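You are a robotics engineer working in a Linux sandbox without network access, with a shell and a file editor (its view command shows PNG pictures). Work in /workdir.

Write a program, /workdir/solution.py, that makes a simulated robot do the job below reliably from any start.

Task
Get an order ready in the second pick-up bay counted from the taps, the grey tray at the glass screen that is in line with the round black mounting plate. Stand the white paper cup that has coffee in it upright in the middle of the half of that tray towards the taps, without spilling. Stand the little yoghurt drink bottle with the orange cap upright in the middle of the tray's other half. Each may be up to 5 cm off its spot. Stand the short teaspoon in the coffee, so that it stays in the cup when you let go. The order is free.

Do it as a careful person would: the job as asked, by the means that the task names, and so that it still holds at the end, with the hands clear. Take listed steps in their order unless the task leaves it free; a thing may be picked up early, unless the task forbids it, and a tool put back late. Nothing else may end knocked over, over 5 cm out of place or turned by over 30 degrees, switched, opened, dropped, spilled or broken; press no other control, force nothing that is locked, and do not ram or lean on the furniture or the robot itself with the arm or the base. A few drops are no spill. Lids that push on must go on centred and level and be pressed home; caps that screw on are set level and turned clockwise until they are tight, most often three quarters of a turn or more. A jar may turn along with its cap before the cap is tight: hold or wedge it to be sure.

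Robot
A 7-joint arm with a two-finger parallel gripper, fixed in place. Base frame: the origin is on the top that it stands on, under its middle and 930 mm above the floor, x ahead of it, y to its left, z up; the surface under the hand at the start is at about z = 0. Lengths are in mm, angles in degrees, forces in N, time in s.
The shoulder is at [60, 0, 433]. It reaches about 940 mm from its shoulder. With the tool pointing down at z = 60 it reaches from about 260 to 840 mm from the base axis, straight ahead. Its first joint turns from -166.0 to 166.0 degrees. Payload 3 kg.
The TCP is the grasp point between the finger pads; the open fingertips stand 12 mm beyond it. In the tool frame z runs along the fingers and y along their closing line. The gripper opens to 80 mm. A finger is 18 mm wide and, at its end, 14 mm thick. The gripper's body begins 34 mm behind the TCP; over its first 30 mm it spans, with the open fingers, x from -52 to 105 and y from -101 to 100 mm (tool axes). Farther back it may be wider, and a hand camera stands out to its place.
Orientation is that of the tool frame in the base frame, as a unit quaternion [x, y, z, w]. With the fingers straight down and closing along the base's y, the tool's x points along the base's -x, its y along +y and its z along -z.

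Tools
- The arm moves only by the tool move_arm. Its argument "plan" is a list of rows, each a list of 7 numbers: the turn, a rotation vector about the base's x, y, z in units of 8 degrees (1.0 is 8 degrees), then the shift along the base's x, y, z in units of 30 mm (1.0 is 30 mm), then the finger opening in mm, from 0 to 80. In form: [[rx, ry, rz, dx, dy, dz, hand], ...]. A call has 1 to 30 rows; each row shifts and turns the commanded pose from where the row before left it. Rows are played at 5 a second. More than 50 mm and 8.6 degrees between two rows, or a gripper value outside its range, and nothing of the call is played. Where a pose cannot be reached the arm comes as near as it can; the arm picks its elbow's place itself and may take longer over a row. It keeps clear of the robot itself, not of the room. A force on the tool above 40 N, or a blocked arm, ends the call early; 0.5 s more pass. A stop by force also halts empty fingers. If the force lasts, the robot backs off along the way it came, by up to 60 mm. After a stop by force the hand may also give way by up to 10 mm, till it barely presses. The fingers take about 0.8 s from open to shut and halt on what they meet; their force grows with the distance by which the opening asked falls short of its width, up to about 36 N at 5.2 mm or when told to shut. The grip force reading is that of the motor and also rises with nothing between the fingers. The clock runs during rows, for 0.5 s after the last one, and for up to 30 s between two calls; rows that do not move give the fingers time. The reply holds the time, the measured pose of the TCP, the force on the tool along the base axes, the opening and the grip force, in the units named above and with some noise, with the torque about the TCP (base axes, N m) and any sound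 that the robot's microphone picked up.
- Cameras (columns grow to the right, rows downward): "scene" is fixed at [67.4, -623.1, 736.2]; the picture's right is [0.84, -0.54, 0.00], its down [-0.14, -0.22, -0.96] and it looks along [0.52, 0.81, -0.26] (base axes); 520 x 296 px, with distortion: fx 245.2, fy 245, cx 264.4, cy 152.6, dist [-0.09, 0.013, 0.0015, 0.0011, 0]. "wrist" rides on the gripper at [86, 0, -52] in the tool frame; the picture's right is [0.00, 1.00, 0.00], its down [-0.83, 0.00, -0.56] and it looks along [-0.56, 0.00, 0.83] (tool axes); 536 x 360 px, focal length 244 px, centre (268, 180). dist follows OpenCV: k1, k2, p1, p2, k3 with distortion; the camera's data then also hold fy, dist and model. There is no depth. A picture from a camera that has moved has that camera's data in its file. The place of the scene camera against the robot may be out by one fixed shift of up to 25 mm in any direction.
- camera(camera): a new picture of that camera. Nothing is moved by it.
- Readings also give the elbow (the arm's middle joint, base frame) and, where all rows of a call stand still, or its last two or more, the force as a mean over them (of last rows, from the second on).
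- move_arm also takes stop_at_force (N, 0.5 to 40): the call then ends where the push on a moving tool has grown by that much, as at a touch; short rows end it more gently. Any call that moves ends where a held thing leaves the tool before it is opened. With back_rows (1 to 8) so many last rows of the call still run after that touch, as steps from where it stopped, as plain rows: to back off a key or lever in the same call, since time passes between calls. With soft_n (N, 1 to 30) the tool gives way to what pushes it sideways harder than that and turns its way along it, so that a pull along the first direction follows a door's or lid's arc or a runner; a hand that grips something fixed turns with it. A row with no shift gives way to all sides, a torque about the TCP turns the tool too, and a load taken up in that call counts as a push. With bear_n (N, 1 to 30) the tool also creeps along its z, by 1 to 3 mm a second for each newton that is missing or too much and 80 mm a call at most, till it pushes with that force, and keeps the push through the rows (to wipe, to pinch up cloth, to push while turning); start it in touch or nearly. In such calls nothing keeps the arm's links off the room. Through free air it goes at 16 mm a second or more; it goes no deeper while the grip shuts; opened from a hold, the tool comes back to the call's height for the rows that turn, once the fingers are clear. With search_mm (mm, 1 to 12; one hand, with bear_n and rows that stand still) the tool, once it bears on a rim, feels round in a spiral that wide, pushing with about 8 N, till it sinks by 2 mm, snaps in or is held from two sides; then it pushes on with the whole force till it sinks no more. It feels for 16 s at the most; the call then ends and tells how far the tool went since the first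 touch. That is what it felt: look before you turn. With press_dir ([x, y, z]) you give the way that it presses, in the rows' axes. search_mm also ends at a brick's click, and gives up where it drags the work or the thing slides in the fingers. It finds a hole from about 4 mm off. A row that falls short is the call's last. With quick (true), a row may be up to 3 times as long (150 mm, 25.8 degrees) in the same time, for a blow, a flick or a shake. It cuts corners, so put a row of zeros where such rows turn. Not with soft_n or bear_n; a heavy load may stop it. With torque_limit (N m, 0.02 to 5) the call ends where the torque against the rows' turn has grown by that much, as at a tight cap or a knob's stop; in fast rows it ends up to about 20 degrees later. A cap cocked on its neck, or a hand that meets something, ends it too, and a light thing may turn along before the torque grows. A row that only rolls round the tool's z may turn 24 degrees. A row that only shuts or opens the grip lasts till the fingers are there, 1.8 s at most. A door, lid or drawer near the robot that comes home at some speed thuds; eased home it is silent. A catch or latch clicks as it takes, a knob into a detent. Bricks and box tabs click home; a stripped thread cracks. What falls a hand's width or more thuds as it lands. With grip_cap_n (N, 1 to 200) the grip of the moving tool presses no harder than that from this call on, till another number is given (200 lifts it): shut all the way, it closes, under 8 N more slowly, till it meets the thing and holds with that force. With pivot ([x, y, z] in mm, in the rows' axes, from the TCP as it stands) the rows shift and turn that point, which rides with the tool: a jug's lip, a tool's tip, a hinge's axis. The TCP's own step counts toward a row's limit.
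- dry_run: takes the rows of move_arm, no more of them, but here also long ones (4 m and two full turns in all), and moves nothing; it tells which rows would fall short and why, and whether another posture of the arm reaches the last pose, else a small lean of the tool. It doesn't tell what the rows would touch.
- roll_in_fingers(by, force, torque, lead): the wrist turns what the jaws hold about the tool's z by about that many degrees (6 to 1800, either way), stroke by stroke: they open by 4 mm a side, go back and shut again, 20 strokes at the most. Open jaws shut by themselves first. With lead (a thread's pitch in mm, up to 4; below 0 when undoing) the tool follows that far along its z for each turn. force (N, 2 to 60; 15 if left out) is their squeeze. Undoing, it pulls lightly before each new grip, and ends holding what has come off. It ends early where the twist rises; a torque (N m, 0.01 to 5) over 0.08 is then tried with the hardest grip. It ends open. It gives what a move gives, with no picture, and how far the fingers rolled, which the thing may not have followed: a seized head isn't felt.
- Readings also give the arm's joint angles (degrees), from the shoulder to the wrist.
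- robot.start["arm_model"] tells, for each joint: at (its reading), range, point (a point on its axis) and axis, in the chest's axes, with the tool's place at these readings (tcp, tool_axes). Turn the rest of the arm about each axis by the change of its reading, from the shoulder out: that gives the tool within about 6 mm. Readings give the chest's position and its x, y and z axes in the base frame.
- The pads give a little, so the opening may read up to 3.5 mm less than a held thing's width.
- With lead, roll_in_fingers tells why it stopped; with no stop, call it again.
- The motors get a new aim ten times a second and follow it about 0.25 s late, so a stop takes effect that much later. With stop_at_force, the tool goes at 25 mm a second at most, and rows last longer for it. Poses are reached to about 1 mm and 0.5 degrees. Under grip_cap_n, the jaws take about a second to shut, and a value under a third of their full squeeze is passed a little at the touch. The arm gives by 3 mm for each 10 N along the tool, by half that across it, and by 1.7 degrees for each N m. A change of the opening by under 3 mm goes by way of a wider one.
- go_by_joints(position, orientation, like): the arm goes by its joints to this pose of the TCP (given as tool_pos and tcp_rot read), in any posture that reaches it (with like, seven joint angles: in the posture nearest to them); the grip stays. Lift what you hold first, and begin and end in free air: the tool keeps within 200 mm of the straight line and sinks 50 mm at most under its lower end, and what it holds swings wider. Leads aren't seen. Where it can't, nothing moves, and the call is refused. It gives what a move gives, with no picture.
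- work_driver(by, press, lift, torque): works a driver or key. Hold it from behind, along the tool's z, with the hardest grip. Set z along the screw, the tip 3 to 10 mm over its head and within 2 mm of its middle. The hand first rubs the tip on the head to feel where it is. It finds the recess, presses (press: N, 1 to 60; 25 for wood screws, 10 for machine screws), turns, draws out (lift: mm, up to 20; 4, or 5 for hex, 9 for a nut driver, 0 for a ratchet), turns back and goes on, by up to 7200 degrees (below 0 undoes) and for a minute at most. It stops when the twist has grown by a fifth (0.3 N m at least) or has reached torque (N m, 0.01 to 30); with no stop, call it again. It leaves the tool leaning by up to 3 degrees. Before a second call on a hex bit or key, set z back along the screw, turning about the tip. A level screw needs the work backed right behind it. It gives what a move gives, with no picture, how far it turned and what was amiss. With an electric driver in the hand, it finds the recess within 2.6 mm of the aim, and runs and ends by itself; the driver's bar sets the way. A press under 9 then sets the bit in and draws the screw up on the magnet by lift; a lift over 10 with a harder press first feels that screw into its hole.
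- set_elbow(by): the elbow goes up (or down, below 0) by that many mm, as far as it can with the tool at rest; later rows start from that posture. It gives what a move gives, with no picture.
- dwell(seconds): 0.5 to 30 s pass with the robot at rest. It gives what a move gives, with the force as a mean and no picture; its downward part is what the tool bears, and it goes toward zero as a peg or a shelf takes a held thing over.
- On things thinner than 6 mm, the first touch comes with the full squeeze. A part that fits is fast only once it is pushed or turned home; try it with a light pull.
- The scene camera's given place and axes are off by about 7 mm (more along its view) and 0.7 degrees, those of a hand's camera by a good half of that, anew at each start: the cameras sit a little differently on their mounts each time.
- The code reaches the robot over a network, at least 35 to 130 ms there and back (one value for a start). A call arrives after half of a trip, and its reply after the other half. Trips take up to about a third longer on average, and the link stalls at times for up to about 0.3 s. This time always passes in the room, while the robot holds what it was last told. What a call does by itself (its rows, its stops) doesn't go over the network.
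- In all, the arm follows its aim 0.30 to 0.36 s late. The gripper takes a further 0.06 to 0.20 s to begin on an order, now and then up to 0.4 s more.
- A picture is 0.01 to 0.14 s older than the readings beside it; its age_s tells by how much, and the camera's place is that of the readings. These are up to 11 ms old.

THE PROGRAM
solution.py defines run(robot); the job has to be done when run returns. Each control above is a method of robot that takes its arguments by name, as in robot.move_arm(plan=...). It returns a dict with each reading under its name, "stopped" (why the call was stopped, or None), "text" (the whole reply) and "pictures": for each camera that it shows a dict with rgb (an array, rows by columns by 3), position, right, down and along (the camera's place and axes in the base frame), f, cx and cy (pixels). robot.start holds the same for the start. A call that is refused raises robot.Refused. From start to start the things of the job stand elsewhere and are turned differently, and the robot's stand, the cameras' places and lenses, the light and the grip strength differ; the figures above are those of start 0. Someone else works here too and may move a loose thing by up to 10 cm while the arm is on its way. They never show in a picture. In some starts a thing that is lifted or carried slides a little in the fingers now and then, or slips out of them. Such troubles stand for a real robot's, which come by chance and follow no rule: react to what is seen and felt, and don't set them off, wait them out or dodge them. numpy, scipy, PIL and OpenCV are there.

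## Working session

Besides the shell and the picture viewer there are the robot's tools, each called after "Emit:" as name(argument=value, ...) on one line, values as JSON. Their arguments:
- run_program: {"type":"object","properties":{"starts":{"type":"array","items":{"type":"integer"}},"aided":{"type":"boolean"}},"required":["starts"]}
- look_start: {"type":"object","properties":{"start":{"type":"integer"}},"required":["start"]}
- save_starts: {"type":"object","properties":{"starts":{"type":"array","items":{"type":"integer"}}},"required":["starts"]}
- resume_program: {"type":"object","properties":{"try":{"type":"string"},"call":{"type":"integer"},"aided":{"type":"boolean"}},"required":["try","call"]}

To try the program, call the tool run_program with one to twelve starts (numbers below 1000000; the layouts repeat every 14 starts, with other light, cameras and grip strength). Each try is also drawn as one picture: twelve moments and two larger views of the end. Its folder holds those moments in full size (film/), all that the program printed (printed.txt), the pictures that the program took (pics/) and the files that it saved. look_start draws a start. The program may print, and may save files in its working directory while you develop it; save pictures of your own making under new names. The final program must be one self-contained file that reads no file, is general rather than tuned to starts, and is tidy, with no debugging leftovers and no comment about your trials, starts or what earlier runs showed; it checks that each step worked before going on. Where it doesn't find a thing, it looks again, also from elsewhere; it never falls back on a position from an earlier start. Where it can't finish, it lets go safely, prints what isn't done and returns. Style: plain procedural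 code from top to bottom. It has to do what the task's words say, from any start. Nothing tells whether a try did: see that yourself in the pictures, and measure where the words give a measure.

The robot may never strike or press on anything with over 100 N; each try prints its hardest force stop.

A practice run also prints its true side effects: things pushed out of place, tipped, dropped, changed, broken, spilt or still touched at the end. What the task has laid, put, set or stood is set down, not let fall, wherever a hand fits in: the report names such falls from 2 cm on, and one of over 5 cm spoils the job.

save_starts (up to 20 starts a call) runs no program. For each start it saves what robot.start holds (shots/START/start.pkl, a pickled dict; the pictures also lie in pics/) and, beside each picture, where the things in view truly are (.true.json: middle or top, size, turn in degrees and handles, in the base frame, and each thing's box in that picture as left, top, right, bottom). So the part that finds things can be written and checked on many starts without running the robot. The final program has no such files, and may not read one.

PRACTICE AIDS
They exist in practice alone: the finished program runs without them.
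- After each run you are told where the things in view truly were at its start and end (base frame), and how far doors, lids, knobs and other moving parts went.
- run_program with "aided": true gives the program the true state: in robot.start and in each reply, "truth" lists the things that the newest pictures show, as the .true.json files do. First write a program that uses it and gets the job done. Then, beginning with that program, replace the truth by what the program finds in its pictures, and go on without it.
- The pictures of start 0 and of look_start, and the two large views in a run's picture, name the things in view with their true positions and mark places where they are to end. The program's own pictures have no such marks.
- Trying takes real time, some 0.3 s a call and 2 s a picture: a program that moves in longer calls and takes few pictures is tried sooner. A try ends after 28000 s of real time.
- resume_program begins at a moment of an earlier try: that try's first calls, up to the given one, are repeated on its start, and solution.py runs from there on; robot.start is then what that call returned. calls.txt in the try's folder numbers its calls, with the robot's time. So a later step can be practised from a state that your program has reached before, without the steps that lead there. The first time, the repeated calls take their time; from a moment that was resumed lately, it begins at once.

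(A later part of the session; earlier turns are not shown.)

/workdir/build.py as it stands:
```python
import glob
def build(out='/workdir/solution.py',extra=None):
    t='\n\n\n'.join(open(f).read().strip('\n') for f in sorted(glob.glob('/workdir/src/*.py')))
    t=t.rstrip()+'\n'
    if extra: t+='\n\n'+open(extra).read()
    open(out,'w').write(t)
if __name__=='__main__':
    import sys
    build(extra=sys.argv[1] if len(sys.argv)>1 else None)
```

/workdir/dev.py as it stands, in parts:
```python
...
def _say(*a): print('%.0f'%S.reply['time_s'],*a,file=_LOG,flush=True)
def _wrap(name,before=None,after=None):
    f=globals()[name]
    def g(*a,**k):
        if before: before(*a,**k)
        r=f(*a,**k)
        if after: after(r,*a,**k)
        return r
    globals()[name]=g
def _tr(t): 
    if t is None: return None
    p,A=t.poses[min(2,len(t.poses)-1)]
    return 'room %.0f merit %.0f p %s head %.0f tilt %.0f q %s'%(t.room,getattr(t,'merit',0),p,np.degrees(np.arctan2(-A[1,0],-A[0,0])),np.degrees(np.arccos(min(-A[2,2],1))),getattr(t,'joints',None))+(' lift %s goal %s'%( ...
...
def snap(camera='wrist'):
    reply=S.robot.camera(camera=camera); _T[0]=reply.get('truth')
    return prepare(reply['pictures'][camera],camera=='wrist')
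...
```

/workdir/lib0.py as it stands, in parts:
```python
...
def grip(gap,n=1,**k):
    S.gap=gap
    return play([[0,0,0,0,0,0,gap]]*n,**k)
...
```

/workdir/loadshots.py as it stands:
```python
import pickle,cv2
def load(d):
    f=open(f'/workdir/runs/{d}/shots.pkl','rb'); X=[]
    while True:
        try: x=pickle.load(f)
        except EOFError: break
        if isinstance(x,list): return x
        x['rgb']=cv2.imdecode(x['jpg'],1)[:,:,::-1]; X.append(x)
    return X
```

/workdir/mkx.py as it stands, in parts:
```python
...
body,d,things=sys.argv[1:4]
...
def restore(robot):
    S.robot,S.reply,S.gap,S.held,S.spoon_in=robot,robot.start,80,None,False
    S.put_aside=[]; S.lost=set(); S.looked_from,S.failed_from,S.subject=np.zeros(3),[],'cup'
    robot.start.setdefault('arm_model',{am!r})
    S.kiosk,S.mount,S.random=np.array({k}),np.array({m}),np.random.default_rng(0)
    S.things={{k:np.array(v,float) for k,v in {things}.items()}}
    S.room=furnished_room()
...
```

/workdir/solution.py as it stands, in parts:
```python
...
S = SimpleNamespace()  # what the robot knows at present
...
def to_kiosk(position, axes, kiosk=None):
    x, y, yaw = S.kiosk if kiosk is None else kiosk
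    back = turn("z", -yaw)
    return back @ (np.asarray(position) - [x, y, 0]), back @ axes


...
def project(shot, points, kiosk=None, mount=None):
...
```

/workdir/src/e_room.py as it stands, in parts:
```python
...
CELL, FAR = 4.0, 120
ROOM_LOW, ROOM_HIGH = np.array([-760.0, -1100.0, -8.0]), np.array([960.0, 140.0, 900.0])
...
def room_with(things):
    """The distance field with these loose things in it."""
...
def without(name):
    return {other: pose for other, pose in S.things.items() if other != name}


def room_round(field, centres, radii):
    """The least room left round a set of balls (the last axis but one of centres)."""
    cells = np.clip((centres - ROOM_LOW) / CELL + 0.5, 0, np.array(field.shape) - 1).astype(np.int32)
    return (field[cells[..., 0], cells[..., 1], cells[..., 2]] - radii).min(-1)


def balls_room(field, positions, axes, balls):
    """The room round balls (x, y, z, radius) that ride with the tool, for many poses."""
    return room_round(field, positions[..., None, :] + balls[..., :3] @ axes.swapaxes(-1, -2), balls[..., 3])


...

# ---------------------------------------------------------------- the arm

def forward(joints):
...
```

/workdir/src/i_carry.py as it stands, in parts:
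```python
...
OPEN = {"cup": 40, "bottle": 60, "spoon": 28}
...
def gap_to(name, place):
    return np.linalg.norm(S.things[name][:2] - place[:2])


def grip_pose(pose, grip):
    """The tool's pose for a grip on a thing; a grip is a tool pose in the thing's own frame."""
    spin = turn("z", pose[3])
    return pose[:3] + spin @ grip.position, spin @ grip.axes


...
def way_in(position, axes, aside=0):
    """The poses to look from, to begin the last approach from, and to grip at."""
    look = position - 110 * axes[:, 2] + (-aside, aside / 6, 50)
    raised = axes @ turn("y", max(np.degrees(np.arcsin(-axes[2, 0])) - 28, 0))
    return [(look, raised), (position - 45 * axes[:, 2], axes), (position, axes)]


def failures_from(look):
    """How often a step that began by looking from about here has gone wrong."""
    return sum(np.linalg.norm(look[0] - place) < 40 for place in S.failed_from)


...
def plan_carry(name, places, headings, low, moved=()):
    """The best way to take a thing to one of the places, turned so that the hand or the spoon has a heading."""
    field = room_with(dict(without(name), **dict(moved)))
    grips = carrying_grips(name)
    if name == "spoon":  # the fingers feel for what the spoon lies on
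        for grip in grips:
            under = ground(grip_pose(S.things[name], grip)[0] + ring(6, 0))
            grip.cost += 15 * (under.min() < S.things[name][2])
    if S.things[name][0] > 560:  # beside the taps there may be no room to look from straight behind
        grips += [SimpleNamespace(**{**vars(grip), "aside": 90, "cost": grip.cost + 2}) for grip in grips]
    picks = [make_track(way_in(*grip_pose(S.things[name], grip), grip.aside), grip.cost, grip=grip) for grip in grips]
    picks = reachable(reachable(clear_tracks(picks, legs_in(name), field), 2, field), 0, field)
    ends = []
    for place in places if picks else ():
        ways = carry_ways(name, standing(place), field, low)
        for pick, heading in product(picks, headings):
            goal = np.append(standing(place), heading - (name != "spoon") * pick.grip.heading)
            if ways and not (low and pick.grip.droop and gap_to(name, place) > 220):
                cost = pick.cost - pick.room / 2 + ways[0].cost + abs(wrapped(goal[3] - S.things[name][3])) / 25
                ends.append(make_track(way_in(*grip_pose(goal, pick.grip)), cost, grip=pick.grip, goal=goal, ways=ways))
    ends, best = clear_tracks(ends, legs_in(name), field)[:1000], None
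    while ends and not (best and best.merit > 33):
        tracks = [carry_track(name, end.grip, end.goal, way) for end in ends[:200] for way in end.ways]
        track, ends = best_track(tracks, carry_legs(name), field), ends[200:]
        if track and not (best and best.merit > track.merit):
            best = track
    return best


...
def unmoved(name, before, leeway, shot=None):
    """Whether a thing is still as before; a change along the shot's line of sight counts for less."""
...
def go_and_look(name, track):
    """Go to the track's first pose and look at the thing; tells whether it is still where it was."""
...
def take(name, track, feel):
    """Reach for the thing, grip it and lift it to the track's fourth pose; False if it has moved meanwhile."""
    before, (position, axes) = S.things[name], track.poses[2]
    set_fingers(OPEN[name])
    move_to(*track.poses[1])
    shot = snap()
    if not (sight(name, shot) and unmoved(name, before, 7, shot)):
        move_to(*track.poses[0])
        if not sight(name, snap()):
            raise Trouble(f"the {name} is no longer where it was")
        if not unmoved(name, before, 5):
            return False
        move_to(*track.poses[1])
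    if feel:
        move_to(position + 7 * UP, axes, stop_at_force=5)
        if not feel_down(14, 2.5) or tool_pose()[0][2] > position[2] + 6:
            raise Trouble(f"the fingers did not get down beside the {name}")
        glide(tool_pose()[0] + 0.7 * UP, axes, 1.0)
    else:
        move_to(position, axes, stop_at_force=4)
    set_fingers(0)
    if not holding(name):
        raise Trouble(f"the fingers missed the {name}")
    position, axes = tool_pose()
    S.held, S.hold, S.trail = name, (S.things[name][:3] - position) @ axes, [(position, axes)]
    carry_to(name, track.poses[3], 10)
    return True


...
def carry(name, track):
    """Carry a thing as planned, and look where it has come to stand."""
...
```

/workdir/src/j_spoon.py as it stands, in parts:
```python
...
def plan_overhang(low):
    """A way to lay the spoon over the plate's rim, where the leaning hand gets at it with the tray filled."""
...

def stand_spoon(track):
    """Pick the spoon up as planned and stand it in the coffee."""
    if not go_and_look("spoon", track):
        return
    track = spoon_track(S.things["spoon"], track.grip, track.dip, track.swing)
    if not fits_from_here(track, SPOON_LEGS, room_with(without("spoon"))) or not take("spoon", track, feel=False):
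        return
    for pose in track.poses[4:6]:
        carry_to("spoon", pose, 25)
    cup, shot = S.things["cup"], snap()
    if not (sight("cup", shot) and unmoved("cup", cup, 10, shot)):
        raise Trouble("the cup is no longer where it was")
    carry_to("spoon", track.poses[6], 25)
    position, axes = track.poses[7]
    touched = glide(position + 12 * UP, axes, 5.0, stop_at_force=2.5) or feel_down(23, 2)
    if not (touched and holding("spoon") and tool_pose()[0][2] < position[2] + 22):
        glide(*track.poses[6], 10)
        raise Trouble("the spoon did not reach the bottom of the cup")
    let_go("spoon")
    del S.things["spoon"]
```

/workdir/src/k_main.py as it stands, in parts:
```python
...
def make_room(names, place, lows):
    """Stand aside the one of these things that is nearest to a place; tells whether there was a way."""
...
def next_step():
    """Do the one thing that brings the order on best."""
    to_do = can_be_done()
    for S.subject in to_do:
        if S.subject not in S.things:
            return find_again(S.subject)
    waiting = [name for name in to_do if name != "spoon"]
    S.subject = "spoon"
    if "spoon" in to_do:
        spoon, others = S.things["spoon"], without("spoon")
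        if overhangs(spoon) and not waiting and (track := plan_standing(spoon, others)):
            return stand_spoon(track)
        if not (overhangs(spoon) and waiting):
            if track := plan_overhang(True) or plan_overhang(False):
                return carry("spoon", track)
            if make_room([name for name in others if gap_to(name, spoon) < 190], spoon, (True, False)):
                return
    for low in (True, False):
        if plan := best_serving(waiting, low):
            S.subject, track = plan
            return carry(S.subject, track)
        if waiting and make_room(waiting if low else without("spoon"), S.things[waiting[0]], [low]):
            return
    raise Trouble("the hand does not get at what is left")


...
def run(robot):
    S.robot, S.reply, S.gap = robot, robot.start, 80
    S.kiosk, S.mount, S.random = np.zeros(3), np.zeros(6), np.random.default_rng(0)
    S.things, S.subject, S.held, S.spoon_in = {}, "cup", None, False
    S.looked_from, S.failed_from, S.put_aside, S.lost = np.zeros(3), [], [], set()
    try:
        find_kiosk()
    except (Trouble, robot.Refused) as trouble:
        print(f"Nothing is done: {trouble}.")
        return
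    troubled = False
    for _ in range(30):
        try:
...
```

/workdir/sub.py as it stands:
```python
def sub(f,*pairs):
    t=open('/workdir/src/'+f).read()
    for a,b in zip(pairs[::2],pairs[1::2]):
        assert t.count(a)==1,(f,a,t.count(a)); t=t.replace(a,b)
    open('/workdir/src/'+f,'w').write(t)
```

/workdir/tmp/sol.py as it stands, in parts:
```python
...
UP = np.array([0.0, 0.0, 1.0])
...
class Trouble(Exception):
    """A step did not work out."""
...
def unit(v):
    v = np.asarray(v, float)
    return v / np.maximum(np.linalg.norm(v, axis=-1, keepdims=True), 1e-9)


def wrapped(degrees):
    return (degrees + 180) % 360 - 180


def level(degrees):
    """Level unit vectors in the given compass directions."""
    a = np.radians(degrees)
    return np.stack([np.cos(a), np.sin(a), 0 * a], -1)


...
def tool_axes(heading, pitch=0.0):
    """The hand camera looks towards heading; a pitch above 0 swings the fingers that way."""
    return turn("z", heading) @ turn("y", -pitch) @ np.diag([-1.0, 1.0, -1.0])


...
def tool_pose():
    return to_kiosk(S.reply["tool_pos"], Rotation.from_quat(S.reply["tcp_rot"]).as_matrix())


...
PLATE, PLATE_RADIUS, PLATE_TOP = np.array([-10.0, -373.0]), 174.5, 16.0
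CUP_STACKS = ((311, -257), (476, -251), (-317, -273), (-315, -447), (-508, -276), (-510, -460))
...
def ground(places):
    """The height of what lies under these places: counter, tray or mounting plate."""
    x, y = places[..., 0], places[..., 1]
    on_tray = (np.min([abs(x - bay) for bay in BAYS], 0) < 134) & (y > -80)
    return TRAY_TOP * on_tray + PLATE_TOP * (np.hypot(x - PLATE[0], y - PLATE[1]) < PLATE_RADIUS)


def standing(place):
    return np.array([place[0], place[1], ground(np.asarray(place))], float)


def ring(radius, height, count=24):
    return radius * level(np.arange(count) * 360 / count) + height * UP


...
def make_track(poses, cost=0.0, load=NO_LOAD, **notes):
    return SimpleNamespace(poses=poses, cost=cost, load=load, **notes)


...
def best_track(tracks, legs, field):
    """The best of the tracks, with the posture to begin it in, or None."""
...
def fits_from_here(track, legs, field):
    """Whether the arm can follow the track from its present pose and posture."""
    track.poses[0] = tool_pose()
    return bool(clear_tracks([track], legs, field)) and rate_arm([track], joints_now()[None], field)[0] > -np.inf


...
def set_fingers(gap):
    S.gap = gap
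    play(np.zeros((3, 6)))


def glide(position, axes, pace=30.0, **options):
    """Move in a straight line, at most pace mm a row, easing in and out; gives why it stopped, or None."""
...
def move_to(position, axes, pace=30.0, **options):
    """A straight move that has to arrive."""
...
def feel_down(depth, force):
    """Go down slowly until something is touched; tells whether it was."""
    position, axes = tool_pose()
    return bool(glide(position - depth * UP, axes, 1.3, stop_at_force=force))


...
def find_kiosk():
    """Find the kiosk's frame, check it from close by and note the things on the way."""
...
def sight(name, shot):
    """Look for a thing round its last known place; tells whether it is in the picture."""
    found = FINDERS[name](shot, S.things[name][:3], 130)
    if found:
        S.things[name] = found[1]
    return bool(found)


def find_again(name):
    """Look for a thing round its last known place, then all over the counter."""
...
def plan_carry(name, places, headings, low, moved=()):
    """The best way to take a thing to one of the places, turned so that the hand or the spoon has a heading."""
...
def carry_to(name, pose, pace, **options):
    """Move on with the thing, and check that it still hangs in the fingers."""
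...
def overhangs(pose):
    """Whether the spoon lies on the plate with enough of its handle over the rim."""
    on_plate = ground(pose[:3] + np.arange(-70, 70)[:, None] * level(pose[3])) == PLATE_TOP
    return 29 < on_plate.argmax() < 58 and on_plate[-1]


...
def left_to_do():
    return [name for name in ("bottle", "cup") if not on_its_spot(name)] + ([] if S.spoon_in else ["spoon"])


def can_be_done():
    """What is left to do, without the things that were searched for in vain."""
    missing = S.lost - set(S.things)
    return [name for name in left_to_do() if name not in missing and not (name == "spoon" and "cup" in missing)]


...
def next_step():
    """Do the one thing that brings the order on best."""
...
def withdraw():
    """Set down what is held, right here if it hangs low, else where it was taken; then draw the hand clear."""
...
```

```bash
cd /workdir; grep -n "snap\|sight" runs/041_start5012/dev.txt | sed -n 1,24p | cut -c1-70 | tr '\n' ';'; python3 - <<'E'
import loadshots,numpy as np,cv2
import solution as s
X=loadshots.load('041_start5012')
print(len(X))
out=[]
for i in (5,6,7):
    x=X[i]; s.S.kiosk=x['kiosk']; s.S.mount=x['mount']
    sh=s.SimpleNamespace(**{k:x[k] for k in ('eye','axes','focal','centre','dist','wrist')})
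    px=s.project(sh,np.array([-102,-210,8.]))
    im=np.clip(255*(x['rgb']/255.)**0.6,0,255).astype(np.uint8)
    h=[50,60,110][i-5]
    c=cv2.getRectSubPix(im,(int(2*h*1.2),2*h),tuple(map(float,px)))
    out.append(cv2.resize(c,(420,350),interpolation=cv2.INTER_CUBIC))
cv2.imwrite('tmp/a.png',np.hstack(out)[:,:,::-1])
print(s.to_kiosk([251,434,7],np.eye(3))[0], (-20-s.S.kiosk[2]))
E
```

```text
3:8 snap 0;6:12 snap 1;9:17 snap 2;15:27 snap 3;16:27 sight spoon True [ -96. -177.    0.   22.];17:32 snap 4;18:32 sight spoon True [ -96. -177.    0.   21.];26:60 snap 5;27:60 sight spoon True [-103. -211.    0.   24.];30:66 snap 6;31:66 sight spoon True [-102. -210.    0.   23.];32:70 snap 7;33:70 sight spoon True [-101. -211.    0.   24.];38:89 snap 8;39:89 sight spoon True [-102. -210.    0.   25.];42:95 snap 9;43:95 sight spoon True [-102. -210.    0.   23.];44:99 snap 10;45:99 sight spoon True [-101. -211.    0.   24.];49:117 snap 11;50:117 sight spoon True [-102. -211.    0.   25.];53:126 snap 12;54:126 sight spoon True [-102. -209.    0.   24.];55:130 snap 13;41
[-101. -210.    7.] 24.933333085429396
```

View /workdir/tmp/a.png

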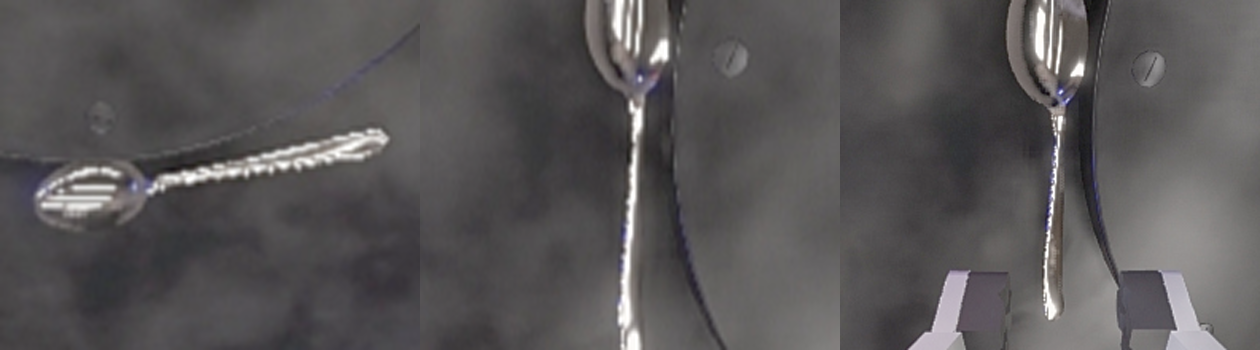

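```bash
cd /workdir; ls runs/040_start5021/pics | grep png | head -12 | tr '\n' ' '; grep -v "snap\|travel" runs/041_start5021/dev.txt | cut -c1-150 | sed -n 6,14p; python3 - <<'E'
import glob,cv2,numpy as np
f=sorted(glob.glob('/workdir/runs/040_start5021/pics/*wrist.png'))
f=[x for x in f if int(x.split('/')[-1][:3])>0]
print(f[3:8])
ims=[cv2.imread(x) for x in (f[4],f[5],f[7])]
cv2.imwrite('/workdir/tmp/a.png',np.hstack([cv2.resize(i,None,fx=.8,fy=.8) for i in ims]))
E
cat mkd.py
```

```text
000_scene.png 000_wrist.png 005_wrist.png 009_wrist.png 014_wrist.png 022_wrist.png 028_wrist.png 042_wrist.png 046_wrist.png 050_wrist.png 076_wrist.png 090_wrist.png 17 kiosk [693.5, 79.0, -89.9] [4.7, -2.0, 3.0, 0.2, -0.2, -0.2] {'cup': array([ 561., -118.,    0.,    0.]), 'bottle': array([ 256., -147.,    0.,    
17 CARRY spoon room 18 merit 41 p [ 135. -145.   12.] head 59 tilt 0 q [ 68.  57. -70. 132.  75.  55. -23.] lift 31.0 goal [  85. -264.   16.  229.]
28 sight spoon True [ 132. -148.    0.  240.]
33 sight spoon True [ 133. -147.    0.  240.]
38 STOP stopped in row 8: the force on the tool changed by as much as  [ 134. -142.   12.] 
38 feel True [134.3, -142.4, 12.3]
41 shut 5.3 36.7 [ 134. -142.   12.]
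43   at [ 135. -144.   44.] 5.3 [-0.4, 0.6, 0.2] [ 54.  65. -51. 123.  87.  45. -30.]
46   at [ 111. -170.   42.] 5.3 [1.0, 0.3, 0.5] [ 59.  63. -50. 128.  89.  43. -30.]
['/workdir/runs/040_start5021/pics/022_wrist.png', '/workdir/runs/040_start5021/pics/028_wrist.png', '/workdir/runs/040_start5021/pics/042_wrist.png', '/workdir/runs/040_start5021/pics/046_wrist.png', '/workdir/runs/040_start5021/pics/050_wrist.png']
# mkd.py run 'things' n f : normal loop from a resumed moment, opening the fingers at share f of the n-th carry_to with the spoon
import sys,subprocess
run,things,n,f=sys.argv[1:5]
open('tmp/body.py','w').write(f'''
_run=run
def run(robot):
    ct=carry_to; count=[0]
    def hooked(name,pose,pace,**k):
        count[0]+=name=='spoon'
        if count[0]=={n} and name=='spoon':
            p,a=tool_pose(); tw=Rotation.from_matrix(pose[1]@a.T).as_rotvec()
            glide(p+{f}*(pose[0]-p),Rotation.from_rotvec({f}*tw).as_matrix()@a,pace)
            print('dropped at',tool_pose()[0]); set_fingers(12); S.reply=robot.dwell(seconds=1.0); set_fingers(0)
            raise Trouble('test drop')
        return ct(name,pose,pace,**k)
    globals()['carry_to']=hooked
    globals()['find_kiosk']=lambda:restore(robot)
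    _run(robot)
''')
subprocess.run(['python3','mkx.py','tmp/body.py',run,things])
```

View /workdir/tmp/a.png

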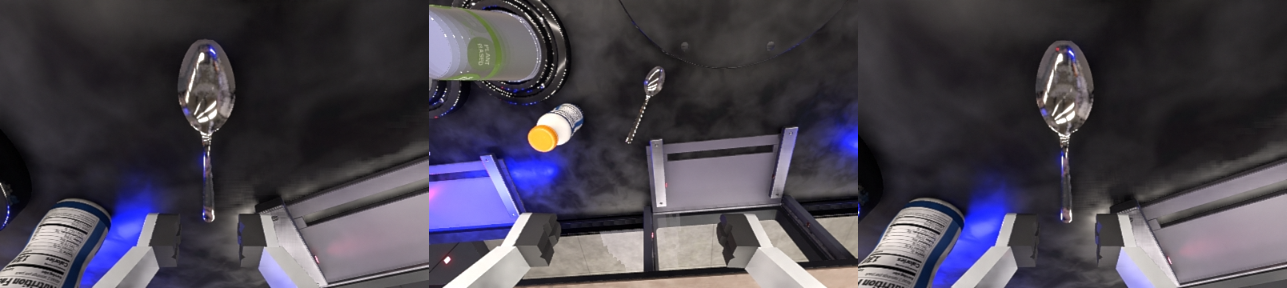

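```bash
cd /workdir; cat > solution.py <<'E'
def run(robot):
    r=robot.start
    print({k:r.get(k) for k in ('time_s','tool_pos','ft_force','finger_gap','grasp_force','stopped')})
    for _ in range(2):
        r=robot.dwell(seconds=0.5)
        print({k:r.get(k) for k in ('time_s','tool_pos','ft_force','finger_gap','grasp_force','stopped')})
E
cat mkx.py; sed -n 20,30p runs/041_start5021/calls.txt | tr '\n' ';'
```

```text
# mkx.py body.py rundir 'things-literal' : build solution with the kiosk fit of a dev run
import sys,pickle,build,re,os,numpy as np
body,d,things=sys.argv[1:4]
k,m=re.search(r'kiosk (\[.*?\]) (\[.*?\])',open(f'/workdir/runs/{d}/dev.txt').read()).groups()
s=int(d.split('start')[1])
st=pickle.load(open(f'/workdir/shots/{s if os.path.exists(f"/workdir/shots/{s}") else 7}/start.pkl','rb'))
am={k:np.asarray(v).tolist() for k,v in st['arm_model'].items()}
pre=open('dev.py').read()+f"""
def restore(robot):
    S.robot,S.reply,S.gap,S.held,S.spoon_in=robot,robot.start,80,None,False
    S.put_aside=[]; S.lost=set(); S.looked_from,S.failed_from,S.subject=np.zeros(3),[],'cup'
    robot.start.setdefault('arm_model',{am!r})
    S.kiosk,S.mount,S.random=np.array({k}),np.array({m}),np.random.default_rng(0)
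    S.things={{k:np.array(v,float) for k,v in {things}.items()}}
    S.room=furnished_room()
def true(name):
    for t in _T[0] or []:
        if name in t['name']:
            return to_kiosk(t['centre'],np.eye(3))[0].round(1).tolist(),'yaw %.0f'%((t['yaw']-S.kiosk[2])%360),'tilt',t.get('tilt'),t.get('foot_top_z')
"""
open('tmp/x.py','w').write(pre+open(body).read())
build.build(extra='tmp/x.py')
20 32.7 s camera;21 35.4 s move_arm;22 37.7 s move_arm;23 38.9 s move_arm;24 40.7 s move_arm;25 43.1 s move_arm;26 45.7 s move_arm;27 48.1 s move_arm;28 50.0 s move_arm;29 51.8 s move_arm;30 56.4 s move_arm;
```

Emit:
resume_program(try="040_start5021", call=25)

```text
start 5021: the program ran to its end; ended at 47 s after 2 calls; force stops 0; side effects: none; picture: runs/042_start5021/film.png
truly, at the start (base frame, mm): 
truly, at the end (base frame, mm): second pick-up bay top [695.0, 79.0, 4.0], turned 90.0 degrees; yoghurt drink middle [547.0, -178.0, 52.0], turned -17.0 degrees; teaspoon middle [544.0, -55.0, 7.0], turned 150.0 degrees; clear plastic cup middle [438.0, -232.0, 61.0], turned 23.0 degrees; clear plastic cup middle [438.0, -232.0, 69.0], turned -45.0 degrees; clear plastic cup middle [438.0, -232.0, 77.0], turned -112.0 degrees; clear plastic cup middle [438.0, -232.0, 85.0], turned 180.0 degrees; second hatch shutter middle [783.0, 79.0, 79.0], slid to 0.0 (shut 0.0, open 158.0)
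truly, parts that move: second hatch shutter slides from 0 (shut) to 158 (open) mm: 0 at the start, 0 to 0 on the way, 0 at the end; first hatch shutter slides from 0 (shut) to 158 (open) mm: 0 at the start, 0 to 0 on the way, 0 at the end; iced tea tap turns from 0 (shut) to 48 (open) degrees: 0 at the start, 0 to 0 on the way, 0 at the end; berry soda tap turns from 0 (shut) to 48 (open) degrees: -0 at the start, -0 to -0 on the way, -0 at the end
{'time_s': 44.6, 'tool_pos': [550.4, -56.8, 12.4], 'ft_force': [-0.4, 0.4, 0.2], 'finger_gap': 28.5, 'grasp_force': 0.0, 'stopped': None}
{'time_s': 45.8, 'tool_pos': [550.4, -56.8, 12.4], 'ft_force': [0.7, -0.1, -0.5], 'finger_gap': 28.5, 'grasp_force': 0.1, 'stopped': None}
{'time_s': 46.9, 'tool_pos': [550.4, -56.8, 12.4], 'ft_force': [0.5, 0.1, 0.0], 'finger_gap': 28.5, 'grasp_force': 0.0, 'stopped': None}
```

Emit:
resume_program(try="040_start5021", call=27)

```text
start 5021: the program ran to its end; ended at 49 s after 2 calls; force stops 1, the hardest at 40 N; side effects: none; picture: runs/043_start5021/film.png
truly, at the start (base frame, mm): 
truly, at the end (base frame, mm): second pick-up bay top [695.0, 79.0, 4.0], turned 90.0 degrees; yoghurt drink middle [547.0, -178.0, 52.0], turned -17.0 degrees; teaspoon middle [545.0, -54.0, 7.0], turned 151.0 degrees; clear plastic cup middle [438.0, -232.0, 61.0], turned 23.0 degrees; clear plastic cup middle [438.0, -232.0, 69.0], turned -45.0 degrees; clear plastic cup middle [438.0, -232.0, 77.0], turned -112.0 degrees; clear plastic cup middle [438.0, -232.0, 85.0], turned 180.0 degrees; second hatch shutter middle [783.0, 79.0, 79.0], slid to 0.0 (shut 0.0, open 158.0)
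truly, parts that move: second hatch shutter slides from 0 (shut) to 158 (open) mm: 0 at the start, 0 to 0 on the way, 0 at the end
{'time_s': 47.0, 'tool_pos': [550.5, -56.4, 12.5], 'ft_force': [-0.4, 0.5, 0.1], 'finger_gap': 37.3, 'grasp_force': 0.1, 'stopped': None}
{'time_s': 48.1, 'tool_pos': [550.5, -56.4, 12.5], 'ft_force': [0.6, -0.9, 0.0], 'finger_gap': 37.3, 'grasp_force': 0.0, 'stopped': None}
{'time_s': 49.2, 'tool_pos': [550.5, -56.5, 12.5], 'ft_force': [-0.1, -0.1, -0.1], 'finger_gap': 37.3, 'grasp_force': 0.0, 'stopped': None}
```

```bash
cd /workdir; cp -r src tmp/src_039; python3 - <<'E'
from sub import sub
sub('i_carry.py','''        move_to(*track.poses[1])
    if feel:
''','''        move_to(*track.poses[1])
    S.missed = name
    if feel:
''','''glide(tool_pose()[0] + 0.7 * UP, axes, 1.0)''','''glide(tool_pose()[0] + 1.5 * UP, axes, 1.0)''',
'''    S.held, S.hold, S.trail = name, (S.things[name][:3] - position) @ axes, [(position, axes)]
''','''    S.held, S.missed, S.hold, S.trail = name, None, (S.things[name][:3] - position) @ axes, [(position, axes)]
''',
'''        for grip in grips:
            under = ground(grip_pose(S.things[name], grip)[0] + ring(6, 0))
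            grip.cost += 15 * (under.min() < S.things[name][2])
''','''        for grip in grips:
            position, axes = grip_pose(S.things[name], grip)
            grip.cost += 15 * (ground(position + ring(6, 0)).min() < S.things[name][2])
            grip.cost += 20 * (balls_room(field, position + 7 * UP, axes, tip_corners(OPEN[name])) < 2)
''')
sub('e_room.py','''# ---------------------------------------------------------------- the arm
''','''def tip_corners(gap):
    return np.array([(x, side * (gap / 2 + y), 12, 0) for x in (-9, 9) for side in (-1, 1) for y in (0, 14)], float)


# ---------------------------------------------------------------- the arm
''')
sub('j_spoon.py','''def stand_spoon(track):
''','''def plan_tug():
    """A way to draw the spoon clear of the edges beside it, with the shut fingertips pressed into its bowl."""
    pose, field = S.things["spoon"], room_with(without("spoon"))
    line = pose[:3] + np.linspace(-65, 65, 8)[:, None] * level(pose[3])
    bowl = standing(pose[:3] + 45 * level(pose[3]))
    free = field[:, :, int((bowl[2] + 9 - ROOM_LOW[2]) / CELL)] > 0
    edges = CELL * cv2.distanceTransform(free.astype(np.uint8), cv2.DIST_L2, 5)[..., None]
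    tracks = []
    for shift in np.vstack([ring(length, 0, 16) for length in (35, 55, 80)]):
        rooms = room_round(edges, (line + np.linspace(0, 1, 9)[:, None, None] * shift)[..., None, :], 0)
        gain = np.minimum(rooms[-1], 45).mean() - np.minimum(rooms[0], 45).mean()
        if gain < 5 or (rooms < np.minimum(rooms[0], 20) - 4).any():
            continue
        for side, swing, pitch in product((90, -90), (0, 25, -25), (0, 15, 30)):
            axes = tool_axes(pose[3] + side + swing, pitch)
            position = bowl + 2 * unit(shift) + 9 * UP - 12 * axes[:, 2]
            cost = abs(swing) / 5 + pitch / 5 + np.linalg.norm(shift) / 10 - gain + max(shift[1] + pose[1] + 100, 0) / 8
            poses = way_in(position, axes) + way_in(position + shift, axes)[::-1]
            tracks.append(make_track(poses, cost + 8 * failures_from(poses[0])))
    return best_track(tracks, [(80, False, 0), (0, False, 0), (0, False, 10), (0, False, 10), (0, False, 0)], field)


def tug_spoon(track):
    before = S.things["spoon"]
    if not go_and_look("spoon", track):
        return
    S.missed, change = None, (S.things["spoon"] - before)[:3] + 45 * (level(S.things["spoon"][3]) - level(before[3]))
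    near, (position, axes), (end, _), back, look = ((place + change, axes) for place, axes in track.poses[1:])
    set_fingers(0)
    move_to(*near)
    if not (glide(position + 12 * UP, axes, 5.0, stop_at_force=2.5) or feel_down(22, 2.5)):
        raise Trouble("the fingertips did not meet the spoon")
    glide(tool_pose()[0] + end - position, axes, 4.0, bear_n=3, press_dir=[0, 0, -1])
    move_to(tool_pose()[0] + 25 * UP, axes)
    move_to(*look)
    set_fingers(80)
    if not sight("spoon", snap()) or unmoved("spoon", before, 10):
        raise Trouble("the spoon did not come along with the fingertips")


def stand_spoon(track):
''')
sub('k_main.py','''            if track := plan_overhang(True) or plan_overhang(False):
                return carry("spoon", track)
            if make_room([name for name in others if gap_to(name, spoon) < 190], spoon, (True, False)):
                return
''','''            if S.missed == "spoon" and (track := plan_tug()):
                return tug_spoon(track)
            if track := plan_overhang(True) or plan_overhang(False):
                return carry("spoon", track)
            if make_room([name for name in others if gap_to(name, spoon) < 190], spoon, (True, False)):
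                return
            if track := plan_tug():
                return tug_spoon(track)
''','''    S.things, S.subject, S.held, S.spoon_in = {}, "cup", None, False
''','''    S.things, S.subject, S.held, S.missed, S.spoon_in = {}, "cup", None, None, False
''')
s=open('dev.py').read()
if 'TUG' not in s:
    s+='''_wrap('tug_spoon',before=lambda t:_say('TUG',_tr(t),t.poses[3][0]-t.poses[2][0]))
'''
    open('dev.py','w').write(s)
s=open('mkx.py').read().replace("S.put_aside=[];","S.missed=None; S.put_aside=[];"); open('mkx.py','w').write(s)
E
sed -n 24,32p runs/041_start5012/calls.txt | tr '\n' ';'
python3 - <<'E'
import re
open('/workdir/tmp/body.py','w').write('''
_run=run
def run(robot):
    globals()['find_kiosk']=lambda:restore(robot)
    _run(robot)
''')
E
python3 mkx.py tmp/body.py 041_start5012 "{'cup':[511,-9,4,0],'bottle':[178,-131,0,0],'spoon':[-102,-210,0,24]}"; sed -n 33,40p runs/041_start5012/calls.txt | tr '\n' ';'
```

```text
24 44.0 s move_arm;25 46.9 s move_arm;26 52.6 s move_arm;27 54.8 s move_arm;28 56.8 s go_by_joints;29 58.7 s go_by_joints;30 59.6 s move_arm;31 59.7 s camera;32 64.5 s go_by_joints;33 65.5 s move_arm;34 65.5 s camera;35 67.6 s move_arm;36 69.9 s move_arm;37 70.0 s camera;38 72.6 s move_arm;39 73.6 s move_arm;40 75.1 s move_arm;
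```

Emit:
resume_program(try="041_start5012", call=31)

```text
start 5012: the program ran to its end; ended at 391 s after 161 calls; force stops 0; side effects: none; picture: runs/044_start5012/film.png
truly, at the start (base frame, mm): large paper cup middle [827.0, 144.0, 59.0], turned 38.0 degrees; second pick-up bay top [471.0, 512.0, 4.0], turned 135.0 degrees; yoghurt drink middle [504.0, 292.0, 52.0], turned -124.0 degrees; teaspoon middle [278.0, 455.0, 7.0], turned -24.0 degrees; small paper cup middle [54.0, 543.0, 79.0], turned 135.0 degrees
truly, at the end (base frame, mm): large paper cup middle [491.0, 469.0, 59.0], turned 41.0 degrees; second pick-up bay top [471.0, 512.0, 4.0], turned 135.0 degrees; yoghurt drink middle [418.0, 537.0, 56.0], turned -114.0 degrees; teaspoon middle [508.0, 479.0, 77.0], turned -141.0 degrees; lid middle [418.0, 537.0, 106.0], turned -114.0 degrees; second hatch shutter middle [533.0, 573.0, 79.0], slid to 0.0 (shut 0.0, open 158.0); small paper cup middle [54.0, 543.0, 79.0], turned 135.0 degrees
truly, parts that move: second hatch shutter slides from 0 (shut) to 158 (open) mm: 0 at the start, 0 to 0 on the way, 0 at the end; third hatch shutter slides from 0 (shut) to 158 (open) mm: 0 at the start, 0 to 0 on the way, 0 at the end
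Trouble: the fingers did not get down beside the spoon.
The order is ready.
```

```bash
cd /workdir; grep -v "snap\|travel" runs/044_start5012/dev.txt | cut -c1-140 | head -30; python3 - <<'E'
import json
L=json.load(open('layouts.json'))
import numpy as np
for k,v in L.items(): print(k,np.round(v['base']),np.round(v['cup'][:2]),np.round(v['bottle'][:2]),np.round(v['spoon'][:2]),v['spoon_yaw'])
E
```

```text
60 CARRY spoon room 18 merit 21 p [-125. -220.   19.] head -153 tilt 20 q [ 42.  30.  34. 124. -39.  53. -57.] lift 31.0 goal [ -84. -249.  
66 sight spoon True [-101. -210.    0.   24.]
71 sight spoon True [-101. -210.    0.   24.]
74 STOP stopped in row 2: the force on the tool changed by as much as  [-124. -220.   26.] 
74 feel True [-123.7, -220.1, 25.9]
74 WITHDRAW spoon
90 sight spoon True [-102. -211.    0.   25.]
90 TUG room 18 merit 75 p [ -62. -190.   21.] head 115 tilt 0 q [ 35.  18.  23. 140. -18.  24.   4.] [-13.  32.   0.]
93 sight spoon True [-103. -212.    0.   24.]
95 shut 0.0 20.7 [ -62. -190.  181.]
104 STOP stopped in row 10: the force on the tool changed by as much as [ -62. -190.   23.] 
104 feel True [-62.1, -190.5, 23.0]
116 sight spoon True [-112. -191.    0.   30.]
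116 CARRY spoon room 18 merit 37 p [-116. -193.   14.] head 30 tilt 15 q [ 78.  23. -16. 132.  38.  35.  46.] lift 31.0 goal [ -84. -249.   
124 sight spoon True [-113. -189.    0.   30.]
130 sight spoon True [-113. -189.    0.   28.]
137 STOP stopped in row 7: the force on the tool changed by as much as  [-118. -191.   14.] 
137 feel True [-117.6, -191.5, 14.2]
140 shut 5.5 29.8 [-118. -191.   17.]
142   at [-117. -193.   45.] 5.5 [0.0, 0.0, 0.3] [ 74.  41.  -5. 125.  52.  24.  35.]
145   at [-102. -249.   44.] 5.5 [-0.2, 0.5, -0.8] [ 70.  38.   0. 134.  59.  18.  28.]
147   at [ -97. -254.   46.] 5.5 [0.2, -1.0, 0.3] [ 70.  37.   1. 135.  60.  17.  27.]
149   at [ -93. -252.   44.] 5.5 [-0.4, -0.2, -0.2] [ 69.  37.   0. 135.  59.  17.  26.]
154   at [ -88. -244.   46.] 5.5 [-0.4, -0.2, -0.7] [ 74.  41.  -1. 125. 136.   2.  42.]
155   at [ -88. -246.   44.] 5.5 [0.1, -0.2, 0.5] [ 75.  41.  -1. 125. 137.   2.  42.]
159 STOP stopped in row 8: the force on the tool changed by as much as  [ -86. -245.   32.] 
159 feel True [-86.0, -245.1, 32.4]
167 sight spoon True [ -87. -250.   16.  294.]
167 CARRY bottle room 18 merit 38 p [ 178. -131.   99.] head 90 tilt 35 q [ 98.  15. -57. 145. 100.  13. -97.] lift 9.0 goal [-54. -20.   4.
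178 sight bottle True [ 177. -133.    0.    0.]
0 [  29. -695.] [512.  -8.] [ 179. -132.] [ -96. -177.] 21.0
1 [  78. -695.] [556.   7.] [ 446. -135.] [ -50. -142.] -39.0
2 [ 128. -695.] [714. -59.] [165.   7.] [-169. -170.] -35.0
3 [  29. -695.] [241. -36.] [ 155. -245.] [-184. -167.] -103.0
4 [  29. -695.] [303.   1.] [ 300. -129.] [-113. -165.] 8.0
5 [  78. -695.] [ 759. -101.] [ 390. -142.] [-103. -152.] 146.0
6 [  29. -695.] [ 535. -120.] [245. -70.] [-210. -136.] -52.0
7 [ 228. -595.] [757.  -9.] [ 501. -116.] [ 101. -153.] -77.0
8 [  29. -695.] [ 704. -125.] [240. -56.] [-161. -210.] -2.0
9 [  79. -695.] [ 563. -118.] [ 257. -148.] [ 134. -151.] 240.0
10 [ 329. -695.] [805. -77.] [ 469. -121.] [ 220. -136.] 89.0
11 [  29. -695.] [709. -81.] [262. -19.] [  71. -142.] -102.0
12 [  29. -695.] [ 514. -129.] [359. -19.] [218. -57.] -96.0
13 [ 129. -695.] [755. -75.] [377.  12.] [ 124. -156.] 65.0
```

```bash
cd /workdir; cat > drops.py <<'E'

# ---- drop harness (development only)
class _Dropped(Exception): pass
def _target(rng):
    kind=rng.choice(['rim','rim','rim','along','along','tray','stack'])
    now=S.things['spoon']
    head=now[3]+rng.uniform(-100,100)
    if kind in('rim','along'):
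        a=rng.uniform(35,145); p=PLATE+(PLATE_RADIUS+(rng.uniform(-45,40) if kind=='rim' else rng.uniform(0,26)))*level(a)[:2]
        if kind=='along': head=a+rng.choice([90,-90])+rng.uniform(-15,15)
    elif kind=='tray': p=np.array([rng.uniform(-170,170),rng.uniform(-115,-60)])
    else:
        st=np.array(CUP_STACKS[rng.choice([0,2])],float); a=rng.uniform(90,170) if st[0]>0 else rng.uniform(10,90)
        p=st+rng.uniform(100,125)*level(a)[:2]; head=a+rng.choice([90,-90])+rng.uniform(-25,25)
    return kind,np.array([*p,0,head])
def run(robot):
    S.robot, S.reply, S.gap = robot, robot.start, 80
    S.kiosk, S.mount, S.random = np.zeros(3), np.zeros(6), np.random.default_rng(0)
    S.things, S.subject, S.held, S.missed, S.spoon_in = {}, "cup", None, None, False
    S.looked_from, S.failed_from, S.put_aside, S.lost = np.zeros(3), [], [], set()
    find_kiosk()
    rng=np.random.default_rng(int(abs(S.kiosk[0])*1000)+_SEED)
    tk=take; events=[]
    def hooked(name,track,feel):
        ok=tk(name,track,feel)
        if not ok or name!='spoon': return ok
        field=room_with(without('spoon'))
        for _ in range(300):
            kind,goal=_target(rng); goal[2]=rng.choice([26,31,45]); 
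            if kind=='stack': goal[2]=45
            now=S.things['spoon']
            if abs(wrapped(goal[3]-now[3]))>110: continue
            up=now.copy(); up[2]=50; over=goal.copy(); over[2]=50
            t=make_track([tool_pose(),grip_pose(up,track.grip),grip_pose(over,track.grip),grip_pose(goal,track.grip)],0,track.grip.load)
            if fits_from_here(t,[(14,False,14),(14,False,14),(14,True,0),(22,True,0)],field): break
        else: return ok
        for pose in t.poses[1:]: carry_to('spoon',pose,30)
        _say('RESULT',events); events.clear()
        _say('DROP',kind,goal,'r-R %.0f'%(np.hypot(*(goal[:2]-PLATE))-PLATE_RADIUS))
        set_fingers(24); S.gap=0; S.reply=dict(S.reply,finger_gap=0.0); S.failed_from=[]; S.put_aside=[]
        raise _Dropped()
    globals()['take']=hooked
    tg=tug_spoon
    globals()['tug_spoon']=lambda t:(events.append('TUG'),tg(t))[1]
    troubled=False; drops=0
    while drops<_N:
        try:
            if troubled:
                withdraw()
                if S.subject in left_to_do(): find_again(S.subject)
            troubled=False
            if 'spoon' not in can_be_done(): events.append('LOST'); break
            if 'spoon' in S.things and overhangs(S.things['spoon']):
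                _say('overhangs'); events.append('overhang')
                S.subject='spoon'; t=plan_carry('spoon',[np.array([0,-160.])],range(0,360,30),True)
                if t is None: break
                carry('spoon',t); continue
            next_step()
            if S.subject!='spoon': events.append('moved '+S.subject)
        except _Dropped:
            troubled=True; drops+=1
        except (Trouble,robot.Refused) as e:
            events.append(str(e)[:34]); _say('TROUBLE',e); troubled=True; S.failed_from.append(S.looked_from)
            if len(S.failed_from)>7: events.append('GAVE UP'); break
    _say('RESULT',events)
E
cat > mkdrops.sh <<'E'
cat dev.py > tmp/x.py; echo "_N,_SEED=$1,$2" >> tmp/x.py; cat drops.py >> tmp/x.py; python3 build.py tmp/x.py
E
sh mkdrops.sh 16 0; python3 -m py_compile solution.py; rm -f dev.txt shots.pkl
```

```text
(no output)
```

Emit:
run_program(starts=[5020,5023,5013,5022,5015,5016], aided=true)

```text
start 5020: the program ran to its end; ended at 1446 s after 784 calls; force stops 1, the hardest at 40 N; side effects: none; picture: runs/045_start5020/film.png
truly, at the start (base frame, mm): 
truly, at the end (base frame, mm): large paper cup middle [880.0, -74.0, 55.0], turned -30.0 degrees; second pick-up bay top [471.0, 512.0, 4.0], turned 135.0 degrees; yoghurt drink middle [601.0, 303.0, 52.0], turned -56.0 degrees; teaspoon middle [172.0, 411.0, 24.0], turned -132.0 degrees; small paper cup middle [54.0, 543.0, 79.0], turned 135.0 degrees; small paper cup middle [-68.0, 419.0, 71.0], turned -90.0 degrees; small paper cup middle [-68.0, 419.0, 79.0], turned -158.0 degrees; second hatch shutter middle [533.0, 573.0, 79.0], slid to 0.0 (shut 0.0, open 158.0); large paper cup middle [-201.0, 546.0, 73.0],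 turned -113.0 degrees; large paper cup middle [-201.0, 546.0, 81.0], turned 180.0 degrees; lid middle [601.0, 303.0, 102.0], turned -56.0 degrees
truly, parts that move: second hatch shutter slides from 0 (shut) to 158 (open) mm: 0 at the start, 0 to 0 on the way, 0 at the end

start 5023: the program ran to its end; ended at 340 s after 179 calls; force stops 0; side effects: none; picture: runs/045_start5023/film.png
truly, at the start (base frame, mm): 
truly, at the end (base frame, mm): large paper cup middle [915.0, -47.0, 55.0], turned -26.0 degrees; second pick-up bay top [471.0, 512.0, 4.0], turned 135.0 degrees; yoghurt drink middle [643.0, 313.0, 52.0], turned -27.0 degrees; teaspoon middle [412.0, 329.0, 7.0], turned 121.0 degrees; clear plastic cup middle [509.0, 110.0, 85.0], turned -135.0 degrees; lid middle [643.0, 313.0, 102.0], turned -27.0 degrees
truly, parts that move: second hatch shutter slides from 0 (shut) to 158 (open) mm: 0 at the start, 0 to 0 on the way, 0 at the end

start 5013: the program ran to its end; ended at 1804 s after 896 calls; force stops 3, the hardest at 45 N; side effects: none; picture: runs/045_start5013/film.png
truly, at the start (base frame, mm): large paper cup middle [159.0, -834.0, 59.0], turned -145.0 degrees; second pick-up bay top [547.0, -436.0, 4.0], turned 45.0 degrees; yoghurt drink middle [136.0, -655.0, 52.0], turned -38.0 degrees; teaspoon middle [482.0, -300.0, 7.0], turned -174.0 degrees; clear plastic cup middle [146.0, -474.0, 85.0], turned 135.0 degrees; clear plastic cup middle [146.0, -474.0, 77.0], turned -157.0 degrees; clear plastic cup middle [146.0, -474.0, 69.0], turned -90.0 degrees; clear plastic cup middle [146.0, -474.0, 61.0], turned -22.0 degrees; second hatch shutter middle [609.0, -498.0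, 79.0], slid to 0.0 (shut 0.0, open 158.0)
truly, at the end (base frame, mm): 
truly, parts that move: second hatch shutter slides from 0 (shut) to 158 (open) mm: 0 at the start, 0 to 0 on the way, 0 at the end

start 5022: the program ran to its end; ended at 1248 s after 627 calls; force stops 2, the hardest at 40 N; side effects: none; picture: runs/045_start5022/film.png
truly, at the start (base frame, mm): 
truly, at the end (base frame, mm): large paper cup middle [774.0, 100.0, 55.0], turned -39.0 degrees; second pick-up bay top [259.0, 724.0, 4.0], turned 135.0 degrees; yoghurt drink middle [505.0, 307.0, 52.0], turned 111.0 degrees; teaspoon middle [95.0, 739.0, 7.0], turned 74.0 degrees; second hatch shutter middle [321.0, 786.0, 79.0], slid to 0.0 (shut 0.0, open 158.0); small paper cup middle [-158.0, 755.0, 79.0], turned 135.0 degrees; small paper cup middle [-280.0, 631.0, 71.0], turned -90.0 degrees; small paper cup middle [-280.0, 631.0, 79.0], turned -158.0 degrees
truly, parts that move: second hatch shutter slides from 0 (shut) to 158 (open) mm: 0 at the start, 0 to 0 on the way, 0 at the end

start 5015: the program ran to its end; ended at 1405 s after 689 calls; force stops 1, the hardest at 40 N; side effects: none; picture: runs/045_start5015/film.png
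truly, at the start (base frame, mm): 
truly, at the end (base frame, mm): large paper cup middle [616.0, 316.0, 55.0], turned 172.0 degrees; second pick-up bay top [471.0, 512.0, 4.0], turned 135.0 degrees; yoghurt drink middle [407.0, 229.0, 52.0], turned 32.0 degrees; teaspoon middle [325.0, 399.0, 15.0], turned -1.0 degrees; second hatch shutter middle [533.0, 573.0, 79.0], slid to 0.0 (shut 0.0, open 158.0); small paper cup middle [54.0, 543.0, 79.0], turned 135.0 degrees; small paper cup middle [-68.0, 419.0, 71.0], turned -90.0 degrees; small paper cup middle [-68.0, 419.0, 79.0], turned -158.0 degrees
truly, parts that move: second hatch shutter slides from 0 (shut) to 158 (open) mm: 0 at the start, 0 to 0 on the way, 0 at the end; third hatch shutter slides from 0 (shut) to 158 (open) mm: 0 at the start, 0 to 0 on the way, 0 at the end

start 5016: the program ran to its end; ended at 1052 s after 521 calls; force stops 0; side effects: none; picture: runs/045_start5016/film.png
truly, at the start (base frame, mm): 
truly, at the end (base frame, mm): large paper cup middle [686.0, 298.0, 55.0], turned -82.0 degrees; second pick-up bay top [471.0, 512.0, 4.0], turned 135.0 degrees; yoghurt drink middle [592.0, 209.0, 52.0], turned 163.0 degrees; teaspoon middle [290.0, 400.0, 17.0], turned -166.0 degrees; small paper cup middle [54.0, 543.0, 79.0], turned 135.0 degrees; second hatch shutter middle [533.0, 573.0, 79.0], slid to 0.0 (shut 0.0, open 158.0); small paper cup middle [-68.0, 419.0, 79.0], turned -158.0 degrees; clear plastic cup middle [509.0, 110.0, 61.0], turned 67.0 degrees; clear plastic cup middle [509.0, 110.0, 69.0], turned 0.0 degrees; clear plastic cup middle [509.0, 110.0, 77.0], turned -68.0 degrees; lid middle [592.0, 209.0, 102.0], turned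 163.0 degrees; clear plastic cup middle [509.0, 110.0, 85.0], turned -135.0 degrees; cup drawer middle [-45.0, 167.0, -118.0], slid to 0.0 (shut 0.0, open 360.0)
truly, parts that move: second hatch shutter slides from 0 (shut) to 158 (open) mm: 0 at the start, 0 to 0 on the way, 0 at the end; cup drawer slides from 0 (shut) to 360 (open) mm: 0 at the start, 0 to 0 on the way, 0 at the end
```

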